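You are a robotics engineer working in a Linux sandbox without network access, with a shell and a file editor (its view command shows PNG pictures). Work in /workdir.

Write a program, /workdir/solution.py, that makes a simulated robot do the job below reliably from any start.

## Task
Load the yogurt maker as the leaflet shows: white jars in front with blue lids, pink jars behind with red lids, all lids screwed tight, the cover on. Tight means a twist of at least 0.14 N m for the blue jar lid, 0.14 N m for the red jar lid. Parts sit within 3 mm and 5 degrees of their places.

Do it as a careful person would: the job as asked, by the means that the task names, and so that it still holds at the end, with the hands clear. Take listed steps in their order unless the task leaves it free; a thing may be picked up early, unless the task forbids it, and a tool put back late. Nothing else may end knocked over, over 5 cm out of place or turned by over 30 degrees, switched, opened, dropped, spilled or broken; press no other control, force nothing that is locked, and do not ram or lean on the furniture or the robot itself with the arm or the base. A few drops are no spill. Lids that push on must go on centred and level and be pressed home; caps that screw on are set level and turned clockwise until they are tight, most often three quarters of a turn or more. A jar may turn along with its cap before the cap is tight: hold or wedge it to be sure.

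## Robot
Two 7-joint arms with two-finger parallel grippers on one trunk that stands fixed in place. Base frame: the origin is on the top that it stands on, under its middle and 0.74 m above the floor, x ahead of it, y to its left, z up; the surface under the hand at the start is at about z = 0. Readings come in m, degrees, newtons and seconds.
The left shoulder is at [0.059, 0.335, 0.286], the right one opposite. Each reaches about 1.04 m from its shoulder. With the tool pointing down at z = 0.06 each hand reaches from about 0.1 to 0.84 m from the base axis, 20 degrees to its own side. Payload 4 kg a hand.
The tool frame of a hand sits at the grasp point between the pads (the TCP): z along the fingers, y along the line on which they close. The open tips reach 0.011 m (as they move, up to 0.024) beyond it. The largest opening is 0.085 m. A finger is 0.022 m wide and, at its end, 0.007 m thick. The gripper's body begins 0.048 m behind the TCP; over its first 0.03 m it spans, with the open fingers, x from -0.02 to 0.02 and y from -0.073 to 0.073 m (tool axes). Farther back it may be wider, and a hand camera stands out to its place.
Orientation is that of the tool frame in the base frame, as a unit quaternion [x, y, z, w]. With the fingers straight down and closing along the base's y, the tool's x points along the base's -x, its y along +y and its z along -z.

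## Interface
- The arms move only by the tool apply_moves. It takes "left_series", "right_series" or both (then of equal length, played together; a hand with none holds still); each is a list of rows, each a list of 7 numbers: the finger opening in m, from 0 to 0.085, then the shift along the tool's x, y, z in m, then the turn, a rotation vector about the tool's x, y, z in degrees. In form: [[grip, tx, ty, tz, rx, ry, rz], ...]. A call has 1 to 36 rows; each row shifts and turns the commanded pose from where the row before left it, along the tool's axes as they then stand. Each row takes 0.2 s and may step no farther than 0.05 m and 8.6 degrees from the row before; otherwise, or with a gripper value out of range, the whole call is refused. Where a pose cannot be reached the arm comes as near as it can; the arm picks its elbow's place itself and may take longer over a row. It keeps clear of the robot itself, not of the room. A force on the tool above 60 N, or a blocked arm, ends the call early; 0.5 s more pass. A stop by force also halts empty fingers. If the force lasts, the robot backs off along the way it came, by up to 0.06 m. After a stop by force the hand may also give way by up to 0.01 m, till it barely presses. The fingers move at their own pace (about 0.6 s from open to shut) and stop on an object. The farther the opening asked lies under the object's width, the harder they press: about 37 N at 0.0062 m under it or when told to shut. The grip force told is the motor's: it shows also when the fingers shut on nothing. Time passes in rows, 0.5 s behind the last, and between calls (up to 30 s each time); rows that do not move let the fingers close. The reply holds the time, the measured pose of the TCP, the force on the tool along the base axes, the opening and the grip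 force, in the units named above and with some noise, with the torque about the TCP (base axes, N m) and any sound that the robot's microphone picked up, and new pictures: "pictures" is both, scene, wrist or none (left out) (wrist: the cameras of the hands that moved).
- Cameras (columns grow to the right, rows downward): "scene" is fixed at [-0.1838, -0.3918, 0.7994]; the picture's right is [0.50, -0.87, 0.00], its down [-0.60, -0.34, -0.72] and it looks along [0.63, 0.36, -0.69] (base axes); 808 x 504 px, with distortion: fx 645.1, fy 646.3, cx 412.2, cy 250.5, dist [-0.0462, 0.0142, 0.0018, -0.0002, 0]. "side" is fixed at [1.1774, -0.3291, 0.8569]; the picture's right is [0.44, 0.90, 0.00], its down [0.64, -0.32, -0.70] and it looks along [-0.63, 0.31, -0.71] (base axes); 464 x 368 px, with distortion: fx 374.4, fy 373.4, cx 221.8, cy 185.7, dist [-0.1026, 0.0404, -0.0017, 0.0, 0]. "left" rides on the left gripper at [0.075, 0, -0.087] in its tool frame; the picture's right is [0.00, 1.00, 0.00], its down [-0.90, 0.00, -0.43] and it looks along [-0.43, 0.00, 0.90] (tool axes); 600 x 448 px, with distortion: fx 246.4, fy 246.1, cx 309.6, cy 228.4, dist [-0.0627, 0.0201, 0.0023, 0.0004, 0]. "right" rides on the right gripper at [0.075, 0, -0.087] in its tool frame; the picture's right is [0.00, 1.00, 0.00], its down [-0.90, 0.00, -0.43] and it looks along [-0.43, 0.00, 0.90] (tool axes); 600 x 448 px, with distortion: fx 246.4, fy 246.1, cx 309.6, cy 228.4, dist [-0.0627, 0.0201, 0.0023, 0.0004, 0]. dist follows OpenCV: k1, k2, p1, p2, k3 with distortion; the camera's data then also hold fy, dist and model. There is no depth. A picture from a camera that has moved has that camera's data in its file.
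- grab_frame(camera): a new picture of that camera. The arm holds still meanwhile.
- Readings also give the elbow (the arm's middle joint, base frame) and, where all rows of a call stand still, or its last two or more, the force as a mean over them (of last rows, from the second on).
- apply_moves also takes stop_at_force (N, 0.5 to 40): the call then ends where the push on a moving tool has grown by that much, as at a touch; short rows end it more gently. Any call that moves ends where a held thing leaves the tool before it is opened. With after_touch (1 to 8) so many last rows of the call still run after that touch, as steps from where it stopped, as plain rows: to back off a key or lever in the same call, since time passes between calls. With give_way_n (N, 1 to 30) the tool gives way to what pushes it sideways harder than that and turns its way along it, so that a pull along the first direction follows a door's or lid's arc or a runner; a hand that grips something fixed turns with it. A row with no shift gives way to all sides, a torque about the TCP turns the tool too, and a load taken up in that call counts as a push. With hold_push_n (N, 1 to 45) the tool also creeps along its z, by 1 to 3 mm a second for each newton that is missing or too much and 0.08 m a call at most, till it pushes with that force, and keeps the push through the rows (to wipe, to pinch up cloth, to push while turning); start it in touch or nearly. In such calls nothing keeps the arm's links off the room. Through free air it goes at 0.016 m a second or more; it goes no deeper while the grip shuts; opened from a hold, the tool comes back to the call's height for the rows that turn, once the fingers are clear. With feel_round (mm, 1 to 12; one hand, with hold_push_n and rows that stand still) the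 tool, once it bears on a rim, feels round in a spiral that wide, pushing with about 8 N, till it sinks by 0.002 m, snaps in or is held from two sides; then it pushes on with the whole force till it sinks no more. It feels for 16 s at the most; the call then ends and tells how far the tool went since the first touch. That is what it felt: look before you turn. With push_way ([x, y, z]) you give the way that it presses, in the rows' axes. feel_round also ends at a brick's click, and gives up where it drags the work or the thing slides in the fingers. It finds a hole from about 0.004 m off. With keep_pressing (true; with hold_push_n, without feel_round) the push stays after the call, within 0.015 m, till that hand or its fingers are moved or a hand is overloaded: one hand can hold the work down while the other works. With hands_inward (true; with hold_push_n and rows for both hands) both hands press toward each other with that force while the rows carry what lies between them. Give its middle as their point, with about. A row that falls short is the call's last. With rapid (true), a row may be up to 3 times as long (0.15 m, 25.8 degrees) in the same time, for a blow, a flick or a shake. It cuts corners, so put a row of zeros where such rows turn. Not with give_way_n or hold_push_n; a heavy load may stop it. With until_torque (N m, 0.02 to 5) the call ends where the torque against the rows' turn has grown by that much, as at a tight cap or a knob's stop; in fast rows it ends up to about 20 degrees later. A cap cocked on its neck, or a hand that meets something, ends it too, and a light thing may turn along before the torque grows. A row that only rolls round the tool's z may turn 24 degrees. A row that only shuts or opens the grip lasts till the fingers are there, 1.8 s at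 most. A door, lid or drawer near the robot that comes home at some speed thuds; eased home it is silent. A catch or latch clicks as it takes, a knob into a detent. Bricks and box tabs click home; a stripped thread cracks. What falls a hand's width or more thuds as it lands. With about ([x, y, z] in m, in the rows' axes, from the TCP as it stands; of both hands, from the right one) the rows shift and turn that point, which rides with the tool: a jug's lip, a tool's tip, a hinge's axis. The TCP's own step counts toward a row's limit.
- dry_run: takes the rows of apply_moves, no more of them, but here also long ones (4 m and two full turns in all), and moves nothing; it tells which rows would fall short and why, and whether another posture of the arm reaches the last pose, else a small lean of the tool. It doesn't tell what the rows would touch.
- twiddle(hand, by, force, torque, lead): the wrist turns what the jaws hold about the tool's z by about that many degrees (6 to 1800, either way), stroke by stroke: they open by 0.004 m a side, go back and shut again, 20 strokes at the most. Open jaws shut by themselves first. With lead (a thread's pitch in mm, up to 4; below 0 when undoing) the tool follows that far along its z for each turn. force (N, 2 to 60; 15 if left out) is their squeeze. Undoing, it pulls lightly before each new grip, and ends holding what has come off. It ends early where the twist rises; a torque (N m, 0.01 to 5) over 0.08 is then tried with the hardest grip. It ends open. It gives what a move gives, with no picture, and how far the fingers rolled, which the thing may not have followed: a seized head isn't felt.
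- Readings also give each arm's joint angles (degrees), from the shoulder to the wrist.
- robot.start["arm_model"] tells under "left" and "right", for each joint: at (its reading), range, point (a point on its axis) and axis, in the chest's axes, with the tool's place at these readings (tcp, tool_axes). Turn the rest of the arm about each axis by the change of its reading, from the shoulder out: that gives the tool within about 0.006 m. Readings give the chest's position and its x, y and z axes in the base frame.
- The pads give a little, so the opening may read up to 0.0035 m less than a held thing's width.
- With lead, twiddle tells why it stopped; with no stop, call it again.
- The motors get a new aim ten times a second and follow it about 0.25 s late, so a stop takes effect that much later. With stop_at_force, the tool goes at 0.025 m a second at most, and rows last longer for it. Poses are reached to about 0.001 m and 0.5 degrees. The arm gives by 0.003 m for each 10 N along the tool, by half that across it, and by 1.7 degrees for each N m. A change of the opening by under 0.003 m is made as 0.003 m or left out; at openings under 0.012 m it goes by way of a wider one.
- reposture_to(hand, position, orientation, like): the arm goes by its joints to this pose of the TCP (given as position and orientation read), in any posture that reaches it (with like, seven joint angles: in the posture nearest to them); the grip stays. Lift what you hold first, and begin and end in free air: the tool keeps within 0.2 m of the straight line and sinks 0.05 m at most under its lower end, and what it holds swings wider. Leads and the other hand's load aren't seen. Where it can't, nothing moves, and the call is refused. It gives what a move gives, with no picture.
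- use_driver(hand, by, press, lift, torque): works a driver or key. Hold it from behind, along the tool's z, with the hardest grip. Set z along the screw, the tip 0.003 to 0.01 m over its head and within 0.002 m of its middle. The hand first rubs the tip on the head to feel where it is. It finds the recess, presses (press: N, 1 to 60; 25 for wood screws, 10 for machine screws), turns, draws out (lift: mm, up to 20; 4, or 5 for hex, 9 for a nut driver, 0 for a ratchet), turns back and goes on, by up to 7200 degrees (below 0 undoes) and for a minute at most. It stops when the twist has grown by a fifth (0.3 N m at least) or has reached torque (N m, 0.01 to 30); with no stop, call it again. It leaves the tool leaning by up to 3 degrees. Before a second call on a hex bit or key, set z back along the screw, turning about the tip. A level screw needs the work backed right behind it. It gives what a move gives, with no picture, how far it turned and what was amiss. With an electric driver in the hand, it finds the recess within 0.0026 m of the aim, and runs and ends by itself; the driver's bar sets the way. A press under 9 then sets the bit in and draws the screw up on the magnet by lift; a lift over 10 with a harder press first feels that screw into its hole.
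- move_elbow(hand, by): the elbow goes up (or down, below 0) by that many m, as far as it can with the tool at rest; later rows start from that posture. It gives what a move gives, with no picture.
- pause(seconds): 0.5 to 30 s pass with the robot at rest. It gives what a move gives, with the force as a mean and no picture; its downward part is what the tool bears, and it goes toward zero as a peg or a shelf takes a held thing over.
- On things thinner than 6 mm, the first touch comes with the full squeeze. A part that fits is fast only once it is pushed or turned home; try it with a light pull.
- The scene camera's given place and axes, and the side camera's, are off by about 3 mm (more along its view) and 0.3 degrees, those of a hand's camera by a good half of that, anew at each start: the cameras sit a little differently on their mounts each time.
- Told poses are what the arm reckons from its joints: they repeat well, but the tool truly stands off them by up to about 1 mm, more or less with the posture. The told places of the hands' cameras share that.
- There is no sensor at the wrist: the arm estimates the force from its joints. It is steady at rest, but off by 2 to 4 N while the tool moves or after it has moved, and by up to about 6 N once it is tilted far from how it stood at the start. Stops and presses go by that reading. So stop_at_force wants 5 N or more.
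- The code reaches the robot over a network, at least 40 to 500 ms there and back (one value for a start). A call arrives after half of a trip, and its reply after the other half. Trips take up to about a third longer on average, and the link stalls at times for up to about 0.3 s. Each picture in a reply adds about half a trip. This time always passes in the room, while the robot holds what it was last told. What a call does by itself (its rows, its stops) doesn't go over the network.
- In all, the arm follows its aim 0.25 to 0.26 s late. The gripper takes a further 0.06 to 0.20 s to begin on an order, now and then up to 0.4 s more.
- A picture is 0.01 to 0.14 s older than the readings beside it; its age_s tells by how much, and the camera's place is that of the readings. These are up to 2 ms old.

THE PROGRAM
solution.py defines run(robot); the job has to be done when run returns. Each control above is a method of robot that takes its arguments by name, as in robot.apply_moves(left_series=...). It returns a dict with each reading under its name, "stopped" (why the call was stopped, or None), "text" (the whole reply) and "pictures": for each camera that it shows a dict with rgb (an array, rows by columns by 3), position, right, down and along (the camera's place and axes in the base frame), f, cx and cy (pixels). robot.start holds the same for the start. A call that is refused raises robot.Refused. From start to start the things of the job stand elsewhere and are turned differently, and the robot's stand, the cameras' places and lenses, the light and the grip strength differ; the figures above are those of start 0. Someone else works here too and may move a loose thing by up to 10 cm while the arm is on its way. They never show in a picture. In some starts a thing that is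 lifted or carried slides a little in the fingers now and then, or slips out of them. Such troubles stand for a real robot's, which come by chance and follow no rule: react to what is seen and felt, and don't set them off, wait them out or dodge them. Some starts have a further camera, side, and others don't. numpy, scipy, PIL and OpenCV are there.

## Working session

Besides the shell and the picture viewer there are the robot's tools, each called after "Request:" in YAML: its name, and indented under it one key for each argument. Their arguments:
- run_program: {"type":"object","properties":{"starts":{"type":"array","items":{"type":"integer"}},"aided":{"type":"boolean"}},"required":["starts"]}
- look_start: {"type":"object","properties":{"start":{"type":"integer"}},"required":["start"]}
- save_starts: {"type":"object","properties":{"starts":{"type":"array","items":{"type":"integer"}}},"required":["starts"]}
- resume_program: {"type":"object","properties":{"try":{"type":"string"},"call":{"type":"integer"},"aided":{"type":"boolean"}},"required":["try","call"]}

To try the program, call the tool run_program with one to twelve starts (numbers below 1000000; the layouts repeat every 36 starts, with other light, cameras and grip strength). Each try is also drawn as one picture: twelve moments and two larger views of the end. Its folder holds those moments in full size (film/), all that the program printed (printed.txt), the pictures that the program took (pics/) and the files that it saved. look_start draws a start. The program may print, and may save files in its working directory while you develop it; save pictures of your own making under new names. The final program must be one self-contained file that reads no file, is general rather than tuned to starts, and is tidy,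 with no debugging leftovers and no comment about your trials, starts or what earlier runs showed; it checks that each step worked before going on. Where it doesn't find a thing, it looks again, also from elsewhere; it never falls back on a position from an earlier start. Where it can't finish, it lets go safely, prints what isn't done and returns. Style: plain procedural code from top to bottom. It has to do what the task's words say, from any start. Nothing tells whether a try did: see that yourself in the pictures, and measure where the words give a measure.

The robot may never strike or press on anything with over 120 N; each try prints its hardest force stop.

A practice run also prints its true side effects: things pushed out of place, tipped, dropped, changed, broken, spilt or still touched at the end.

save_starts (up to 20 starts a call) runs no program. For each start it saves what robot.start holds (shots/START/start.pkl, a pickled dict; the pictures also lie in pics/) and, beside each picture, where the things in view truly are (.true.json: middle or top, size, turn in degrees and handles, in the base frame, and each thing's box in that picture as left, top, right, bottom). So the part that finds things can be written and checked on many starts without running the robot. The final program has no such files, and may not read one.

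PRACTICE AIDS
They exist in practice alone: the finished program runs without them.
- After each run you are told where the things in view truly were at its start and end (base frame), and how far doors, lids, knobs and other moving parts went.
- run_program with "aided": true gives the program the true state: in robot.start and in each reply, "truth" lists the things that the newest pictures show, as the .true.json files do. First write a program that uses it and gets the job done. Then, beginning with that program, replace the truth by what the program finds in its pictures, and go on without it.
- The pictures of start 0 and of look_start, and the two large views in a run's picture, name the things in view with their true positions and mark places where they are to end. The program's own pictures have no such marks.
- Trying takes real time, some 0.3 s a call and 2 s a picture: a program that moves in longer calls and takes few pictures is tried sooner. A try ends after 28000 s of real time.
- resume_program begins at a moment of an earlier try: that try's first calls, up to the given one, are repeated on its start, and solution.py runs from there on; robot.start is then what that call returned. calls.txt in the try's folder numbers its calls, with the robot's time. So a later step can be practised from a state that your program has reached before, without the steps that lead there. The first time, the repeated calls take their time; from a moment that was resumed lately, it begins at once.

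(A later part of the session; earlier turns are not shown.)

Request:
resume_program:
  try: "042_start363"
  call: 506
  aided: true

```text
start 363: the program ran to its end; ended at 1077 s after 1 calls; force stops 0; side effects: yogurt lid is still touched; picture: runs/044_start363/film.png
truly, at the start (base frame, m): yogurt maker base middle [0.623, 0.096, 0.027], turned 0.0 degrees; white yogurt jar middle [0.408, -0.1, 0.033], turned -70.0 degrees; white yogurt jar middle [0.386, 0.165, 0.033], turned -3.0 degrees; white yogurt jar middle [0.223, -0.088, 0.033], turned -17.0 degrees; pink yogurt jar middle [0.42, 0.053, 0.033], turned -16.0 degrees; pink yogurt jar middle [0.329, 0.018, 0.033], turned -120.0 degrees; pink yogurt jar middle [0.296, 0.211, 0.033], turned -20.0 degrees; clear cover middle [0.925, 0.068, 0.039], turned 2.0 degrees; blue jar lid middle [0.5, -0.094, 0.007], turned 12.0 degrees; blue jar lid middle [0.655, -0.075, 0.007], turned 63.0 degrees; blue jar lid middle [0.714, -0.162, 0.007], turned 16.0 degrees; red jar lid middle [0.575, -0.095, 0.007], turned 0.0 degrees; red jar lid middle [0.769, -0.073, 0.007], turned -115.0 degrees; red jar lid middle [0.864, -0.201, 0.007], turned 29.0 degrees; yogurt maker leaflet middle [0.623, 0.32, 0.133], turned -3.0 degrees
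truly, at the end (base frame, m): yogurt maker base middle [0.623, 0.096, 0.027], turned 0.0 degrees; white yogurt jar middle [0.699, 0.059, 0.051], turned 43.0 degrees; white yogurt jar middle [0.546, 0.059, 0.051], turned -19.0 degrees; white yogurt jar middle [0.622, 0.058, 0.051], turned -179.0 degrees; pink yogurt jar middle [0.699, 0.135, 0.051], turned 135.0 degrees; pink yogurt jar middle [0.623, 0.135, 0.051], turned 58.0 degrees; pink yogurt jar middle [0.547, 0.136, 0.051], turned 175.0 degrees; clear cover middle [0.925, 0.068, 0.039], turned 2.0 degrees; blue jar lid middle [0.699, 0.059, 0.079], turned 71.0 degrees; blue jar lid middle [0.551, 0.056, 0.091], turned 51.0 degrees; blue jar lid middle [0.622, 0.058, 0.079], turned 151.0 degrees; red jar lid middle [0.699, 0.135, 0.079], turned 51.0 degrees; red jar lid middle [0.623, 0.135, 0.079], turned -100.0 degrees; red jar lid middle [0.547, 0.136, 0.079], turned 138.0 degrees; yogurt maker leaflet middle [0.623, 0.32, 0.133], turned -3.0 degrees
[0.5521, 0.0557, 0.1082] 0.0545 [-0.1, 0.8, 6.7] [-0.22, 0.23, 0.35] None
white yogurt jar [0.546, 0.059, 0.051] 0
blue jar lid [0.551, 0.056, 0.091] 0
```

Request:
resume_program:
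  try: "042_start363"
  call: 510
  aided: true

```text
start 363: the program ran to its end; ended at 1082 s after 1 calls; force stops 0; side effects: yogurt lid is still touched; picture: runs/045_start363/film.png
truly, at the start (base frame, m): yogurt maker base middle [0.623, 0.096, 0.027], turned 0.0 degrees; white yogurt jar middle [0.408, -0.1, 0.033], turned -70.0 degrees; white yogurt jar middle [0.386, 0.165, 0.033], turned -3.0 degrees; white yogurt jar middle [0.223, -0.088, 0.033], turned -17.0 degrees; pink yogurt jar middle [0.42, 0.053, 0.033], turned -16.0 degrees; pink yogurt jar middle [0.329, 0.018, 0.033], turned -120.0 degrees; pink yogurt jar middle [0.296, 0.211, 0.033], turned -20.0 degrees; clear cover middle [0.925, 0.068, 0.039], turned 2.0 degrees; blue jar lid middle [0.5, -0.094, 0.007], turned 12.0 degrees; blue jar lid middle [0.655, -0.075, 0.007], turned 63.0 degrees; blue jar lid middle [0.714, -0.162, 0.007], turned 16.0 degrees; red jar lid middle [0.575, -0.095, 0.007], turned 0.0 degrees; red jar lid middle [0.769, -0.073, 0.007], turned -115.0 degrees; red jar lid middle [0.864, -0.201, 0.007], turned 29.0 degrees; yogurt maker leaflet middle [0.623, 0.32, 0.133], turned -3.0 degrees
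truly, at the end (base frame, m): yogurt maker base middle [0.623, 0.096, 0.027], turned 0.0 degrees; white yogurt jar middle [0.699, 0.059, 0.051], turned 43.0 degrees; white yogurt jar middle [0.546, 0.059, 0.051], turned -18.0 degrees; white yogurt jar middle [0.622, 0.058, 0.051], turned -179.0 degrees; pink yogurt jar middle [0.699, 0.135, 0.051], turned 135.0 degrees; pink yogurt jar middle [0.623, 0.135, 0.051], turned 58.0 degrees; pink yogurt jar middle [0.547, 0.136, 0.051], turned 175.0 degrees; clear cover middle [0.925, 0.068, 0.039], turned 2.0 degrees; blue jar lid middle [0.699, 0.059, 0.079], turned 71.0 degrees; blue jar lid middle [0.548, 0.06, 0.087], turned 52.0 degrees; blue jar lid middle [0.622, 0.058, 0.079], turned 151.0 degrees; red jar lid middle [0.699, 0.135, 0.079], turned 51.0 degrees; red jar lid middle [0.623, 0.135, 0.079], turned -100.0 degrees; red jar lid middle [0.547, 0.136, 0.079], turned 138.0 degrees; yogurt maker leaflet middle [0.623, 0.32, 0.133], turned -3.0 degrees
[0.5485, 0.0602, 0.1042] 0.0545 [0.9, 2.4, 0.8] [-0.18, 0.3, 0.2] stopped in row 3 (right hand): the force on the tool changed by as much as was asked; the commanded pose now lies on the row's line, as far along as the tool got
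white yogurt jar [0.546, 0.059, 0.051] 0
blue jar lid [0.548, 0.06, 0.087] 8
```

```bash
cd /workdir; ls; ls dev; wc -l src/*.py; cat src/a_head.py
```

```text
dev
pics
runs
shots
solution.py
src
start0
a.png
b.png
body1.py
body2.py
build.sh
cam.py
data.py
drift.py
drops.py
leaf.png
lib0.py
m0.png
m1.png
m2.png
m3.png
mkresume.py
mock.py
mont.py
o.txt
o1.txt
o2.txt
pic.py
prof.pkl
showlog.py
slides.py
sol_042.py
sol_tmp.py
src_024
src_031
src_038
src_040
src_042
strays.py
sum.sh
survey.py
t1.py
t10.py
t11.py
t12.py
t13.py
t14.py
t15.py
t16.py
t17.py
t18.py
t19.py
t2.py
t20.py
t21.py
t22.py
t23.py
t24.py
t25.py
t26.py
t27.py
t28.py
t29.py
t3.py
t30.py
t31.py
t32.py
t33.py
t4.py
t5.py
t6.py
t7.py
t8.py
t9.py
threads.py
tw2.py
twist.py
vis.py
why.py
why.txt
why8.py
   81 src/a_head.py
  504 src/b_motion.py
  294 src/c_see.py
  152 src/c_survey.py
   84 src/c_truth.py
  519 src/d_job.py
   11 src/force.py
   31 src/force2.py
   53 src/force3.py
  100 src/log.py
   16 src/probe1.py
   28 src/probe2.py
   27 src/probe3.py
   11 src/resume.py
 1911 total
"""Load the yogurt maker in the leaflet's order.

Pink jars go into the back row and get red lids, white jars go into the front row and get
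blue lids, and the cover goes on last. Everything is found with the hand cameras.

A pose is [x, y, z, heading, pitch]: the TCP's place, the direction in which the hand's
camera stands out, and how far the fingers lean from straight down toward that direction.
Lengths are in metres and angles in degrees.
"""
import contextlib
import itertools

import cv2
import numpy as np
from scipy.ndimage import gaussian_filter
from scipy.spatial.transform import Rotation

HANDS = ("left", "right")
OTHER = {"left": "right", "right": "left"}

# The parts. A thing's place is the middle of its foot; the leaflet's is on its lower edge.
BASE_HALF = np.array([0.131, 0.093])
SIDES = np.array([[1, 0], [0, 1], [-1, 0], [0, -1]])
DECK_Z, RIM_Z, RIM_WIDTH = 0.048, 0.054, 0.0075
WELLS = np.array([[x, y] for y in (-0.038, 0.038) for x in (-0.076, 0.0, 0.076)])
WELL_RADIUS = 0.0296
COVER_HALF, COVER_HEIGHT = np.array([0.1225, 0.0845]), 0.056
HANDLE_HALF, HANDLE_TOP = np.array([0.030, 0.006]), 0.078
LEAFLET_LENGTH, LEAFLET_HEIGHT, LEAFLET_LEAN = 0.42, 0.265, 0.151
YOGURT_RADIUS, YOGURT_Z = 0.024, (0.006, 0.0495)
SCREWED_Z, TIGHT_TWIST = 0.074, 0.14
COUNTS = {"leaflet": 1, "base": 1, "cover": 1,
          "red lid": 3, "blue lid": 3, "pink jar": 3, "white jar": 3}

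# The leaflet's steps, each with the wells that it is about.
FRONT_ROW, BACK_ROW = (0, 1, 2), (3, 4, 5)
STEPS = (("pink jar", BACK_ROW), ("red lid", BACK_ROW),
         ("white jar", FRONT_ROW), ("blue lid", FRONT_ROW), ("cover", (None,)))

# How each part is handled: its width and height, the opening on the way down and for letting
# go, the height of the fingertips over its foot, the height at which its foot is to rest, and
# how much higher it may seem to be and yet be seated. A shallow seat also has the height of
# its rim, and the shift and turn with which the part lands squarely on that rim.
GRIPS = {
    "jar": dict(width=0.054, height=0.066, open=0.076, free=0.063, tips=0.035,
                rest=0.018, allowed=0.022),
    "lying": dict(width=0.054, height=0.054, open=0.070, free=0.063, tips=0.015),
    "endwise": dict(width=0.066, height=0.054, open=0.080, free=0.075, tips=0.016),
    "stray": dict(width=0.06, height=0.08, open=0.085, free=0.085, tips=0.035),
    "lid": dict(width=0.055, height=0.014, open=0.074, free=0.064, tips=0.003,
                rest=0.077, allowed=0.0025, rim=0.0835, shift=0.0045, turn=0),
    "cover": dict(width=0.012, height=0.078, open=0.044, free=0.030, tips=0.060,
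                  rest=0.046, allowed=0.0025, rim=RIM_Z, shift=0, turn=4),
}
ROUND = ("jar", "lid")
PITCHES = (0, 15, 30, 45, 55, -15, -30)
QUARTER_TURN = np.linspace(-35, 55, 13)
CARRY_Z, SWING_Z, LIFTING_REACH = 0.104, 0.055, 0.91
RUN_OPENING, RUN_PUSH, TIGHT_PUSH = 0.036, 16, 44
PARK = {"left": np.array([0.41, 0.26, 0.50, -40.0, 10.0]),
        "right": np.array([0.37, -0.48, 0.50, -25.0, 25.0])}
STAGING = {"left": np.array([0.42, 0.08]), "right": np.array([0.42, -0.2])}
SURVEY = {"left": [[0.30, 0.08, 0.40, -45.0, 0.0], [0.48, 0.08, 0.40, -25.0, 35.0]],
          "right": [[0.32, -0.25, 0.40, 10.0, 0.0], [0.45, -0.35, 0.40, -15.0, 35.0]]}
SURVEY_SHIFTS = ([0, 0, 0, 0, 0], [0.07, -0.07, -0.03, 25, 0], [0.06, 0.03, 0.03, -25, 5])
WALL_VIEWS = ((0, 0.19), (-0.1, 0.16), (0.1, 0.16), (0, 0.13), (-0.15, 0.12), (0.15, 0.12))
CAMERA_PLACE = [0.075, 0, -0.087]

# The colours of the parts, and the stretch of the top that is searched for them.
COLOURS = ("red", "blue", "pink", "white", "clear", "dark", "green", "cream")
CELL = 0.003
GRID = np.mgrid[-0.1:1.15:CELL, -0.8:0.55:CELL]

# What the program knows as it goes: the robot, its last reading, the things, what is held.
S = {}


class Trouble(Exception):
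    """A step can't be finished."""
```

```bash
cd /workdir; cat src/d_job.py
```

```text
# ---------------------------------------------------------------- picking and putting

def grasp_poses(shape, place, headings, pitch):
    """Poses in which the fingers close on a thing that stands at the place."""
    grip, lean = GRIPS[shape], np.radians(pitch)
    rise = grip["tips"] + tip_reach(grip["width"]) * np.cos(lean) + 0.011 * abs(np.sin(lean))
    positions = place + spin(headings) @ [-0.01 * np.sin(lean), 0, rise]
    return np.c_[positions, headings, np.full(len(headings), pitch)]


def grasp_costs(hand, shape, place, headings, pitch, opening, prisms):
    """How awkward each grasp is, down at the place and up at the height for carrying."""
    poses = grasp_poses(shape, place, headings, pitch)
    above = poses + [0, 0, CARRY_Z - place[2], 0, 0]
    return pose_costs(hand, poses, opening, prisms) + pose_costs(hand, above, opening, prisms)


def best_heading(hand, shape, spot, pitch, opening, prisms):
    """The cost and the heading of the best grasp at a spot, which has a place and a yaw."""
    headings = spot["yaw"] + np.arange(0, 360, 7.5 if shape in ROUND else 180)
    costs = grasp_costs(hand, shape, spot["place"], headings, pitch, opening, prisms)
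    return costs.min(), headings[costs.argmin()]


def dead_end(hand, pitch, place):
    """Whether the hand has twice found no way to this place at this pitch."""
    return sum(tried == (hand, pitch) and np.linalg.norm(there - place) < 0.02
               for tried, there in S["missed"]) > 1


def choose_grasp(thing, spot, skip=()):
    """The cost, hand, heading and pitch that suit both taking the thing and setting it down."""
    shape, best = shape_of(thing), (np.inf, None, None, None)
    grip = GRIPS[shape]
    for hand in HANDS:
        prisms = obstacles(hand, [thing, *skip], ahead=True)
        for pitch in PITCHES:
            cost = abs(pitch) / 10 + (pitch < 0) + (hand != S["working"])
            if cost >= best[0] or dead_end(hand, pitch, thing["place"]):
                continue
            taking, heading = best_heading(hand, shape, thing, pitch, grip["open"], prisms)
            cost += taking
            if cost < best[0]:
                cost += best_heading(hand, shape, spot, pitch, grip["free"], prisms)[0]
            if cost < best[0]:
                best = (cost, hand, heading, pitch)
    return best


def holding(hand):
    """Whether something is still between the shut fingers; if not, it is given up as lost."""
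    if S["held"] and S["reading"][hand + "_grip_width"] < 0.008:
        S["held"] = None
    return S["held"] is not None


def lower(hand, pose):
    """Go down to the pose gently. Tells whether the hand got there without a touch.

    The force reads noisy while the arm moves, so a touch counts only if it comes again.
    """
    return any(straight(hand, pose, 0.004, stop_at_force=6) for _ in range(2))


def shut_on(hand, shape):
    """Shut the fingers, and open them again unless they meet the part's width."""
    grip = GRIPS[shape]
    if abs(set_opening(hand, 0.0) - grip["width"]) < (0.05 if shape == "stray" else 0.004):
        return True
    set_opening(hand, grip["open"])
    return False


def neighbours(thing):
    """The loose jars and lids near the thing."""
    return [other for other in S["things"] if other is not thing and shape_of(other) in ROUND
            and other["well"] is None and apart(other, thing) < 0.16]


def neighbours_stay(view, thing):
    """Whether no loose thing near this one is gone from its place."""
    return not any(fit([view], dict(other)) < 0.2 for other in neighbours(thing))


def looks_right(hand, thing, close, wary):
    """Whether the thing is where and as it should be. If it is the wrong way up, it is awry."""
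    view, shape = look(hand), shape_of(thing)
    if not close and shape == "jar" and has_toppled(view, thing):
        thing["awry"] = True
        return False
    if not confirm([view], thing, 0.3 if close else 0.45):
        return False
    if close and shape == "lid" and "awry" not in thing and is_upturned(view, thing):
        thing["awry"] = True
        return False
    return close or not wary or neighbours_stay(view, thing)


def pick(hand, thing, heading, pitch, wary=False):
    """Take the thing, looking at it twice on the way down. Tells whether the hand has it."""
    shape = shape_of(thing)
    grip = GRIPS[shape]
    use_hand(hand)
    S["opening"][hand] = grip["open"]
    pose = grasp_poses(shape, thing["place"], [heading], pitch)[0]
    hover_z = pose[2] + CARRY_Z - thing["place"][2]
    if not travel(hand, at_height(pose, hover_z)):
        S["missed"].append(((hand, pitch), thing["place"]))
        return False
    for height in (grip["height"] - grip["tips"] + 0.008, 0):
        if shape != "stray" and not looks_right(hand, thing, height == 0, wary):
            break
        if shape not in ROUND:
            heading += wrap(thing["yaw"] - heading, 180)
        pose = grasp_poses(shape, thing["place"], [heading], pitch)[0]
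        if not lower(hand, pose + [0, 0, height, 0, 0]):
            break
    else:
        if shut_on(hand, shape):
            position, axes = tool_frame(hand)
            S["held"] = dict(hand=hand, thing=thing, origin=dict(thing), pitch=pitch,
                             offset=axes.T @ (thing["place"] - position) * [1, 0, 1],
                             axes=axes.T @ spin(thing["yaw"]))
            thing["well"] = None
    rise_to(hand, hover_z)
    return holding(hand)


def placing_pose(spot, z):
    """The pose that brings the held thing's foot to this height over the spot."""
    held = S["held"]
    pose = np.r_[spot["place"][:2], z, held["heading"], held["pitch"]]
    if shape_of(held["thing"]) == "cover":
        pose[3] += wrap(spot["yaw"] - pose[3], 180)
    pose[:3] -= orientation(pose) @ held["offset"]
    return pose


def carry_over(spot, skip=()):
    """Bring the held thing over the spot. Tells whether it got there."""
    held = S["held"]
    hand, shape = held["hand"], shape_of(held["thing"])
    _, held["heading"] = best_heading(hand, shape, spot, held["pitch"], GRIPS[shape]["free"],
                                      obstacles(hand, skip))
    return travel(hand, placing_pose(spot, CARRY_Z)) & holding(hand)


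def touch_rim(spot):
    """Touch down on the rim round the seat, which shows how far the load slid in the fingers."""
    held = S["held"]
    hand, grip = held["hand"], GRIPS[shape_of(held["thing"])]
    pose = placing_pose(spot, grip["rim"] - 0.004)
    pose += np.r_[grip["shift"] * orientation(pose)[:, 1], grip["turn"], 0]
    straight(hand, at_height(pose, pose_now(hand)[2]))
    lower(hand, pose)
    if holding(hand):
        held["offset"] -= max(0, held["thing"]["place"][2] - grip["rim"]) * tool_frame(hand)[1][2]
        rise_to(hand, pose_now(hand)[2] + 0.005)


def set_down(spot, allowed):
    """Lower the held thing till it touches, and let go if that is within the allowed height.

    If it bears on a rim, the hand feels round for the seat. Tells whether it was felt to rest.
    """
    hand, thing, rest = S["held"]["hand"], S["held"]["thing"], spot["place"][2]
    hover, goal = placing_pose(spot, CARRY_Z), placing_pose(spot, rest - 0.006)
    straight(hand, at_height(goal, pose_now(hand)[2]))
    lower(hand, goal)
    if holding(hand) and thing["place"][2] > rest + allowed:
        play(hand, np.zeros((2, 6)), hold_push_n=8, feel_round=4, push_way=downward(hand))
    rests = holding(hand) and thing["place"][2] < rest + allowed
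    if rests or not holding(hand):
        S["held"] = None
        thing["place"] = spot["place"]
        set_opening(hand, GRIPS[shape_of(thing)]["free"])
    rise_to(hand, hover[2])
    return rests


def put_back():
    """Set what is held down where it was taken from."""
    if S["held"] and holding(S["held"]["hand"]):
        thing, origin = S["held"]["thing"], S["held"]["origin"]
        if carry_over(origin, in_well(origin["well"])) and set_down(origin, 0.025):
            thing["well"] = origin["well"]
        if S["held"]:
            raise Trouble(f"the {origin['kind']} can't be set down")


def see_base(hand, share=0.45):
    """Look at the base, and take its place anew. Tells whether it is still about where it was."""
    stays = confirm([look(hand)], S["base"], share)
    carry_along()
    return stays


def put(hand, thing, well):
    """Set the held thing down in its place, let go and look. Tells whether it is there."""
    grip = GRIPS[shape_of(thing)]
    if not carry_over(resting_spot(well, grip["rest"]), in_well(well)):
        return False
    for _ in range(4):
        # Through the cover, less of the base's outline shows.
        if not see_base(hand, 0.3 if thing["kind"] == "cover" else 0.45):
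            return False
        spot = resting_spot(well, grip["rest"])
        if "rim" in grip:
            touch_rim(spot)
        felt = holding(hand) and set_down(spot, grip["allowed"])
        if not S["held"]:
            return felt or confirm([look(hand)], thing)
    return False


# ---------------------------------------------------------------- setting things right

def move(thing, spots):
    """Take the thing to the first spot that a hand can serve. Gives the spot, if it got there."""
    for spot in spots[:40]:
        _, hand, heading, pitch = choose_grasp(thing, spot)
        if hand:
            there = pick(hand, thing, heading, pitch) and carry_over(spot) and set_down(spot, 0.06)
            return spot if there else None
    return None


def quarter_turn(shape, place, z, heading, hold):
    """Poses that swing round a thing's middle at this height, held as by a grasp at that pitch."""
    tcp = grasp_poses(shape, [0, 0, -GRIPS[shape]["height"] / 2], [0], hold)[0, :3]
    positions = place + [0, 0, z] + spin(heading) @ spin(hold - QUARTER_TURN, "y") @ tcp
    return np.c_[positions, np.full(len(positions), heading), QUARTER_TURN]


def turning_spots(thing):
    """Bare spots for a quarter turn, the best first, each with its hand and, as yaw, a heading."""
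    shape, spots = shape_of(thing), []
    for hand in HANDS:
        prisms = obstacles(hand, [thing], ahead=True)
        for spot, heading in itertools.product(S["bare"], range(0, 360, 15)):
            low, high = (quarter_turn(shape, spot["place"], z, heading, 0)[::2]
                         for z in (GRIPS[shape]["height"] / 2, CARRY_Z))
            poses = np.vstack([low, high[::-1]])
            joints = elbow_up(hand, poses)
            jerk = np.abs(np.diff(joints, axis=0)).max() / 20
            if jerk < 2 and joint_room(hand, joints).min() > 4:
                cost = pose_costs(hand, poses, GRIPS[shape]["open"], prisms).max() + jerk ** 2
                spots.append(dict(spot, yaw=heading, hand=hand, cost=cost + 5 * apart(spot, thing)))
    return sorted((spot for spot in spots if spot["cost"] < np.inf), key=lambda spot: spot["cost"])


def tip(hand, shape, swing, rest):
    """Swing what the fingers hold through the poses, lower its middle to rest, and let go."""
    if straight(hand, swing[0]) and follow(hand, swing[1:]):
        lower(hand, swing[-1] - [0, 0, SWING_Z - rest + 0.004, 0, 0])
    set_opening(hand, GRIPS[shape]["free"])


def turn_up(thing):
    """Take the thing to a free spot and turn it the right way up there.

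    A lying jar needs one quarter turn. An upturned lid needs two, with a new hold on its edge.
    """
    spot = move(thing, turning_spots(thing))
    if spot is None:
        return
    shape, hand = shape_of(thing), spot["hand"]
    grip = GRIPS[shape]
    way = -1 if shape == "lying" and abs(wrap(thing["yaw"] - spot["yaw"])) > 90 else 1
    first, last = QUARTER_TURN[::way][[0, -1]]
    if not pick(hand, thing, spot["yaw"], first):
        return
    place, heading = S["held"]["origin"]["place"], pose_now(hand)[3]
    S["held"] = None
    upright = (GRIPS["jar"]["height"] if shape == "lying" else grip["width"]) / 2
    tip(hand, shape, quarter_turn(shape, place, SWING_Z, heading, first)[::way], upright)
    back = quarter_turn(shape, place, upright, heading, last)[::-1]
    if shape == "lid" and follow(hand, back) and shut_on(hand, shape):
        tip(hand, shape, quarter_turn(shape, place, SWING_Z, heading, last), grip["height"] / 2)
    rise_to(hand, CARRY_Z + 0.02)
    travel(hand, np.r_[place[:2], CARRY_Z + 0.04, heading, 0])


def is_far(thing):
    return all(np.linalg.norm(toward_shoulder(hand, thing["place"])) > LIFTING_REACH
               for hand in HANDS)


def draw_nearer(thing):
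    """Press the fingertips on a thing that is out of reach, and slide it toward the shoulder."""
    cover = thing["kind"] == "cover"
    near, top = (0.08, COVER_HEIGHT) if cover else (0.022, GRIPS[shape_of(thing)]["height"])
    for pitch, hand in itertools.product((45, 60), HANDS):
        heading = np.angle(-toward_shoulder(hand, thing["place"]) @ [1, 1j], deg=True)
        pose = np.r_[thing["place"] + spin(heading) @ [-near, 0, top + 0.01], heading, pitch]
        if pose_costs(hand, pose[None], 0.0, obstacles(hand, [thing], ahead=True))[0] < np.inf:
            use_hand(hand)
            S["opening"][hand] = 0.0
            if travel(hand, pose + [0, 0, 0.07, 0, 0]) and not lower(hand, pose):
                goal = pose_now(hand) - np.r_[0.07 * spin(heading)[:, 0], 0, 0]
                straight(hand, goal, 0.004, hold_push_n=10, push_way=downward(hand))
            rise_to(hand, max(pose_now(hand)[2], 0.15))
            return


def make_room(thing):
    """Free a thing that the fingers can't get at.

    A lying jar is taken out by its ends. Failing that, a loose neighbour is moved aside.
    """
    if shape_of(thing) == "lying":
        endwise = dict(thing, kind=thing["kind"] + " endwise", yaw=thing["yaw"] - 90)
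        if choose_grasp(endwise, endwise, [thing])[1]:
            spots = [dict(spot, yaw=spot["yaw"] - 90) for spot in turning_spots(thing)]
            thing.update(endwise)
            move(thing, spots)
            return
    near = sorted(neighbours(thing), key=lambda other: apart(other, thing))
    if near:
        other = next((other for other in near if choose_grasp(thing, thing, [other])[1]), near[0])
        spots = [spot for spot in S["bare"] if apart(spot, thing) > 0.16]
        move(other, sorted(spots, key=lambda spot: apart(spot, other)))


def fetch_stray(kind, middle, turn):
    """Take a part, however it lies, and set it down on a bare spot.

    Seen from above its middle seems higher than it is, so the fingertips go well below that.
    """
    tips = max(middle[2] - 0.022, RIM_Z + 0.002 if middle[2] > RIM_Z else 0.003)
    place = np.r_[middle[:2], tips - GRIPS["stray"]["tips"]]
    strays = [dict(kind=kind + " stray", place=place, yaw=turn + more, well=None)
              for more in (0, 15, 90, 105)]
    stray = min(strays, key=lambda stray: choose_grasp(stray, stray)[0])
    spots = [dict(spot, place=spot["place"] - [0, 0, 0.03]) for spot in S["bare"]]
    move(stray, sorted(spots, key=lambda spot: apart(spot, stray)))


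def take_stock():
    """Put back what is held, and find all anew. A part that fell on something is fetched down."""
    for attempt in range(5):
        put_back()
        views, missing = survey()
        if not missing:
            return
        middle = stray_middle(views, missing[0]) if missing[0].endswith(ROUND) else None
        if middle is None:
            break
        fetch_stray(missing[0], middle, 30 * attempt)
    raise Trouble("not found on the top: " + ", ".join(missing))


def bring(kind, well, askew=None):
    """Take a loose thing of this kind, or one that lies askew there, to its place."""
    grip = GRIPS[kind.split()[-1]]
    for attempt in range(14):
        spot = resting_spot(well, grip["rest"])
        loose = [thing for thing in found(kind) if thing["well"] is None]
        if askew and askew["well"] is not None:
            loose = [askew]
        grasps = [choose_grasp(thing, spot, in_well(well)) for thing in loose]
        chosen = int(np.argmin([grasp[0] for grasp in grasps]))
        thing, (_, hand, heading, pitch) = loose[chosen], grasps[chosen]
        if hand and pick(hand, thing, heading, pitch, attempt == 0):
            if put(hand, thing, well):
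                thing.update(resting_spot(well, grip["rest"]), well=well)
                return thing
        elif not hand and is_far(thing):
            draw_nearer(thing)
        elif not choose_grasp(thing, thing)[1]:
            make_room(thing)
        elif "awry" in thing:
            turn_up(thing)
        take_stock()
    raise Trouble(f"no {kind} could be brought to its place")


# ---------------------------------------------------------------- screwing

def over_lid(hand, well, z):
    """The pose, with the last joint in mid range, that has the fingertips over a lid at z."""
    tips = GRIPS["lid"]["height"] + tip_reach(RUN_OPENING)
    pose = np.r_[resting_spot(well, z + tips)["place"], 0, 0]
    pose[3] = np.angle(wrist_offset(hand, pose) @ [1, 1j, 0], deg=True)
    return pose


def reach_lid(well):
    """Bring a hand over the lid in this well, and look at the base. Gives the hand."""
    for _ in range(3):
        choices = [(hand, over_lid(hand, well, z)) for hand in HANDS for z in (0.13, 0.10)]
        costs = [pose_costs(hand, pose[None], RUN_OPENING, obstacles(hand, ahead=True))[0]
                 + (hand != S["working"]) + 2 * (pose[2] < 0.15) for hand, pose in choices]
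        for choice in np.argsort(costs)[:np.isfinite(costs).sum()]:
            hand, pose = choices[choice]
            use_hand(hand)
            S["opening"][hand] = RUN_OPENING
            if travel(hand, pose):
                if see_base(hand):
                    return hand
                break
        take_stock()
    raise Trouble("a lid can't be reached")


def touch_lid(hand, middle, sweep):
    """Wind the wrist back and come down on the lid. Gives the height of the lid's foot."""
    straight(hand, middle)
    straight(hand, middle + [0, 0, 0, sweep + 3, 0])
    lower(hand, middle + [0, 0, -0.026, sweep - 3, 0])
    return pose_now(hand)[2] - tip_reach(S["opening"][hand]) - GRIPS["lid"]["height"]


def turn_lid(hand, degrees, push):
    """Press on the lid and roll the hand clockwise. Gives by how much the twist grew."""
    before = S["reading"][hand + "_torque"][2]
    count = int(np.ceil(degrees / 7.5))
    rows = np.vstack([np.zeros((4, 6)), np.tile([0, 0, 0, 0, 0, degrees / count], (count, 1))])
    play(hand, rows, hold_push_n=push)
    return S["reading"][hand + "_torque"][2] - before


def run_down(hand, middle):
    """Turn the lid with the fingertips on its top till it sinks no more.

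    Gives the height of its foot before and after.
    """
    sweep = next((sweep for sweep in (120, 80, 60) if all(
        way_is_clear(hand, spaced(np.array([middle, middle + [0, 0, 0, turn, 0]]), 0.04))
        for turn in (sweep, -sweep))), 45)
    heights = [touch_lid(hand, middle, sweep)]
    sinking = SCREWED_Z < heights[0] < GRIPS["lid"]["rest"] + 0.004
    while sinking:
        turn_lid(hand, 2 * sweep, RUN_PUSH)
        rise_to(hand, middle[2])
        heights.append(touch_lid(hand, middle, sweep))
        sinking = heights[-1] < heights[-2] - 0.0004
    rise_to(hand, middle[2])
    return heights[0], heights[-1]


def tighten(hand, middle):
    """Turn the lid on with shut fingers and a hard push, which also wedges the jar in its well.

    Gives the twist that the lid has taken, as a mean over several strokes.
    """
    set_opening(hand, 0.0)
    twists = []
    while len(twists) < 3 or (np.mean(twists) < TIGHT_TWIST and len(twists) < 20):
        touch_lid(hand, middle, 15)
        twists.append(turn_lid(hand, 30, TIGHT_PUSH))
        rise_to(hand, middle[2])
    return np.mean(twists)


def close_jar(kind, well):
    """Bring a lid to the jar in this well and screw it tight; if it won't, set it on anew."""
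    lid = None
    for _ in range(3):
        lid = bring(kind, well, lid)
        hand = reach_lid(well)
        middle = over_lid(hand, well, GRIPS["lid"]["rest"] + 0.012)
        straight(hand, middle)
        before, after = run_down(hand, middle)
        lid.update(resting_spot(well, after))
        twist = tighten(hand, middle) if after < min(before - 0.003, SCREWED_Z) else None
        rise_to(hand, middle[2] + 0.02)
        if twist is not None:
            if twist < TIGHT_TWIST:
                print(f"A {kind} is down on its jar, but its twist read only {twist:.2f} N m.")
            return
        if before < SCREWED_Z:
            lid["well"], lid = None, None
            take_stock()
    raise Trouble(f"a {kind} doesn't screw down")


# ---------------------------------------------------------------- the job

def distance_from_trunk(well):
    return np.linalg.norm(resting_spot(well, 0)["place"])


def withdraw():
    """Let go of what is held, where it stands on something, and take the hands away."""
    with contextlib.suppress(Trouble, S["robot"].Refused):
        put_back()
    with contextlib.suppress(Trouble, S["robot"].Refused):
        if S["held"]:
            hand, thing = S["held"]["hand"], S["held"]["thing"]
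            lower(hand, pose_now(hand) - [0, 0, thing["place"][2] + 0.005, 0, 0])
            S["held"] = None
            set_opening(hand, GRIPS[shape_of(thing)]["free"])
        for hand in HANDS:
            if pose_now(hand)[2] < 0.15:
                rise_to(hand, 0.15)
            if pose_now(hand)[2] < 0.3:
                travel(hand, PARK[hand])


def run(robot):
    S.clear()
    S.update(robot=robot, reading=robot.start, things=[], held=None, working=None, missed=[],
             base=dict(yaw=0.0), arms={hand: read_arm(robot.start, hand) for hand in HANDS},
             opening={hand: 0.085 for hand in HANDS}, lag={hand: np.zeros(6) for hand in HANDS},
             mount={hand: np.zeros(6) for hand in HANDS})
    undone = [kind for kind, wells in STEPS for _ in wells]
    try:
        get_bearings()
        for kind, wells in STEPS:
            for well in sorted(wells, key=distance_from_trunk, reverse=True):
                if kind.endswith("lid"):
                    close_jar(kind, well)
                else:
                    bring(kind, well)
                undone.remove(kind)
    except (Trouble, robot.Refused) as trouble:
        print(f"Stopped: {trouble}. Not done: {', '.join(undone)}.")
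    withdraw()
```

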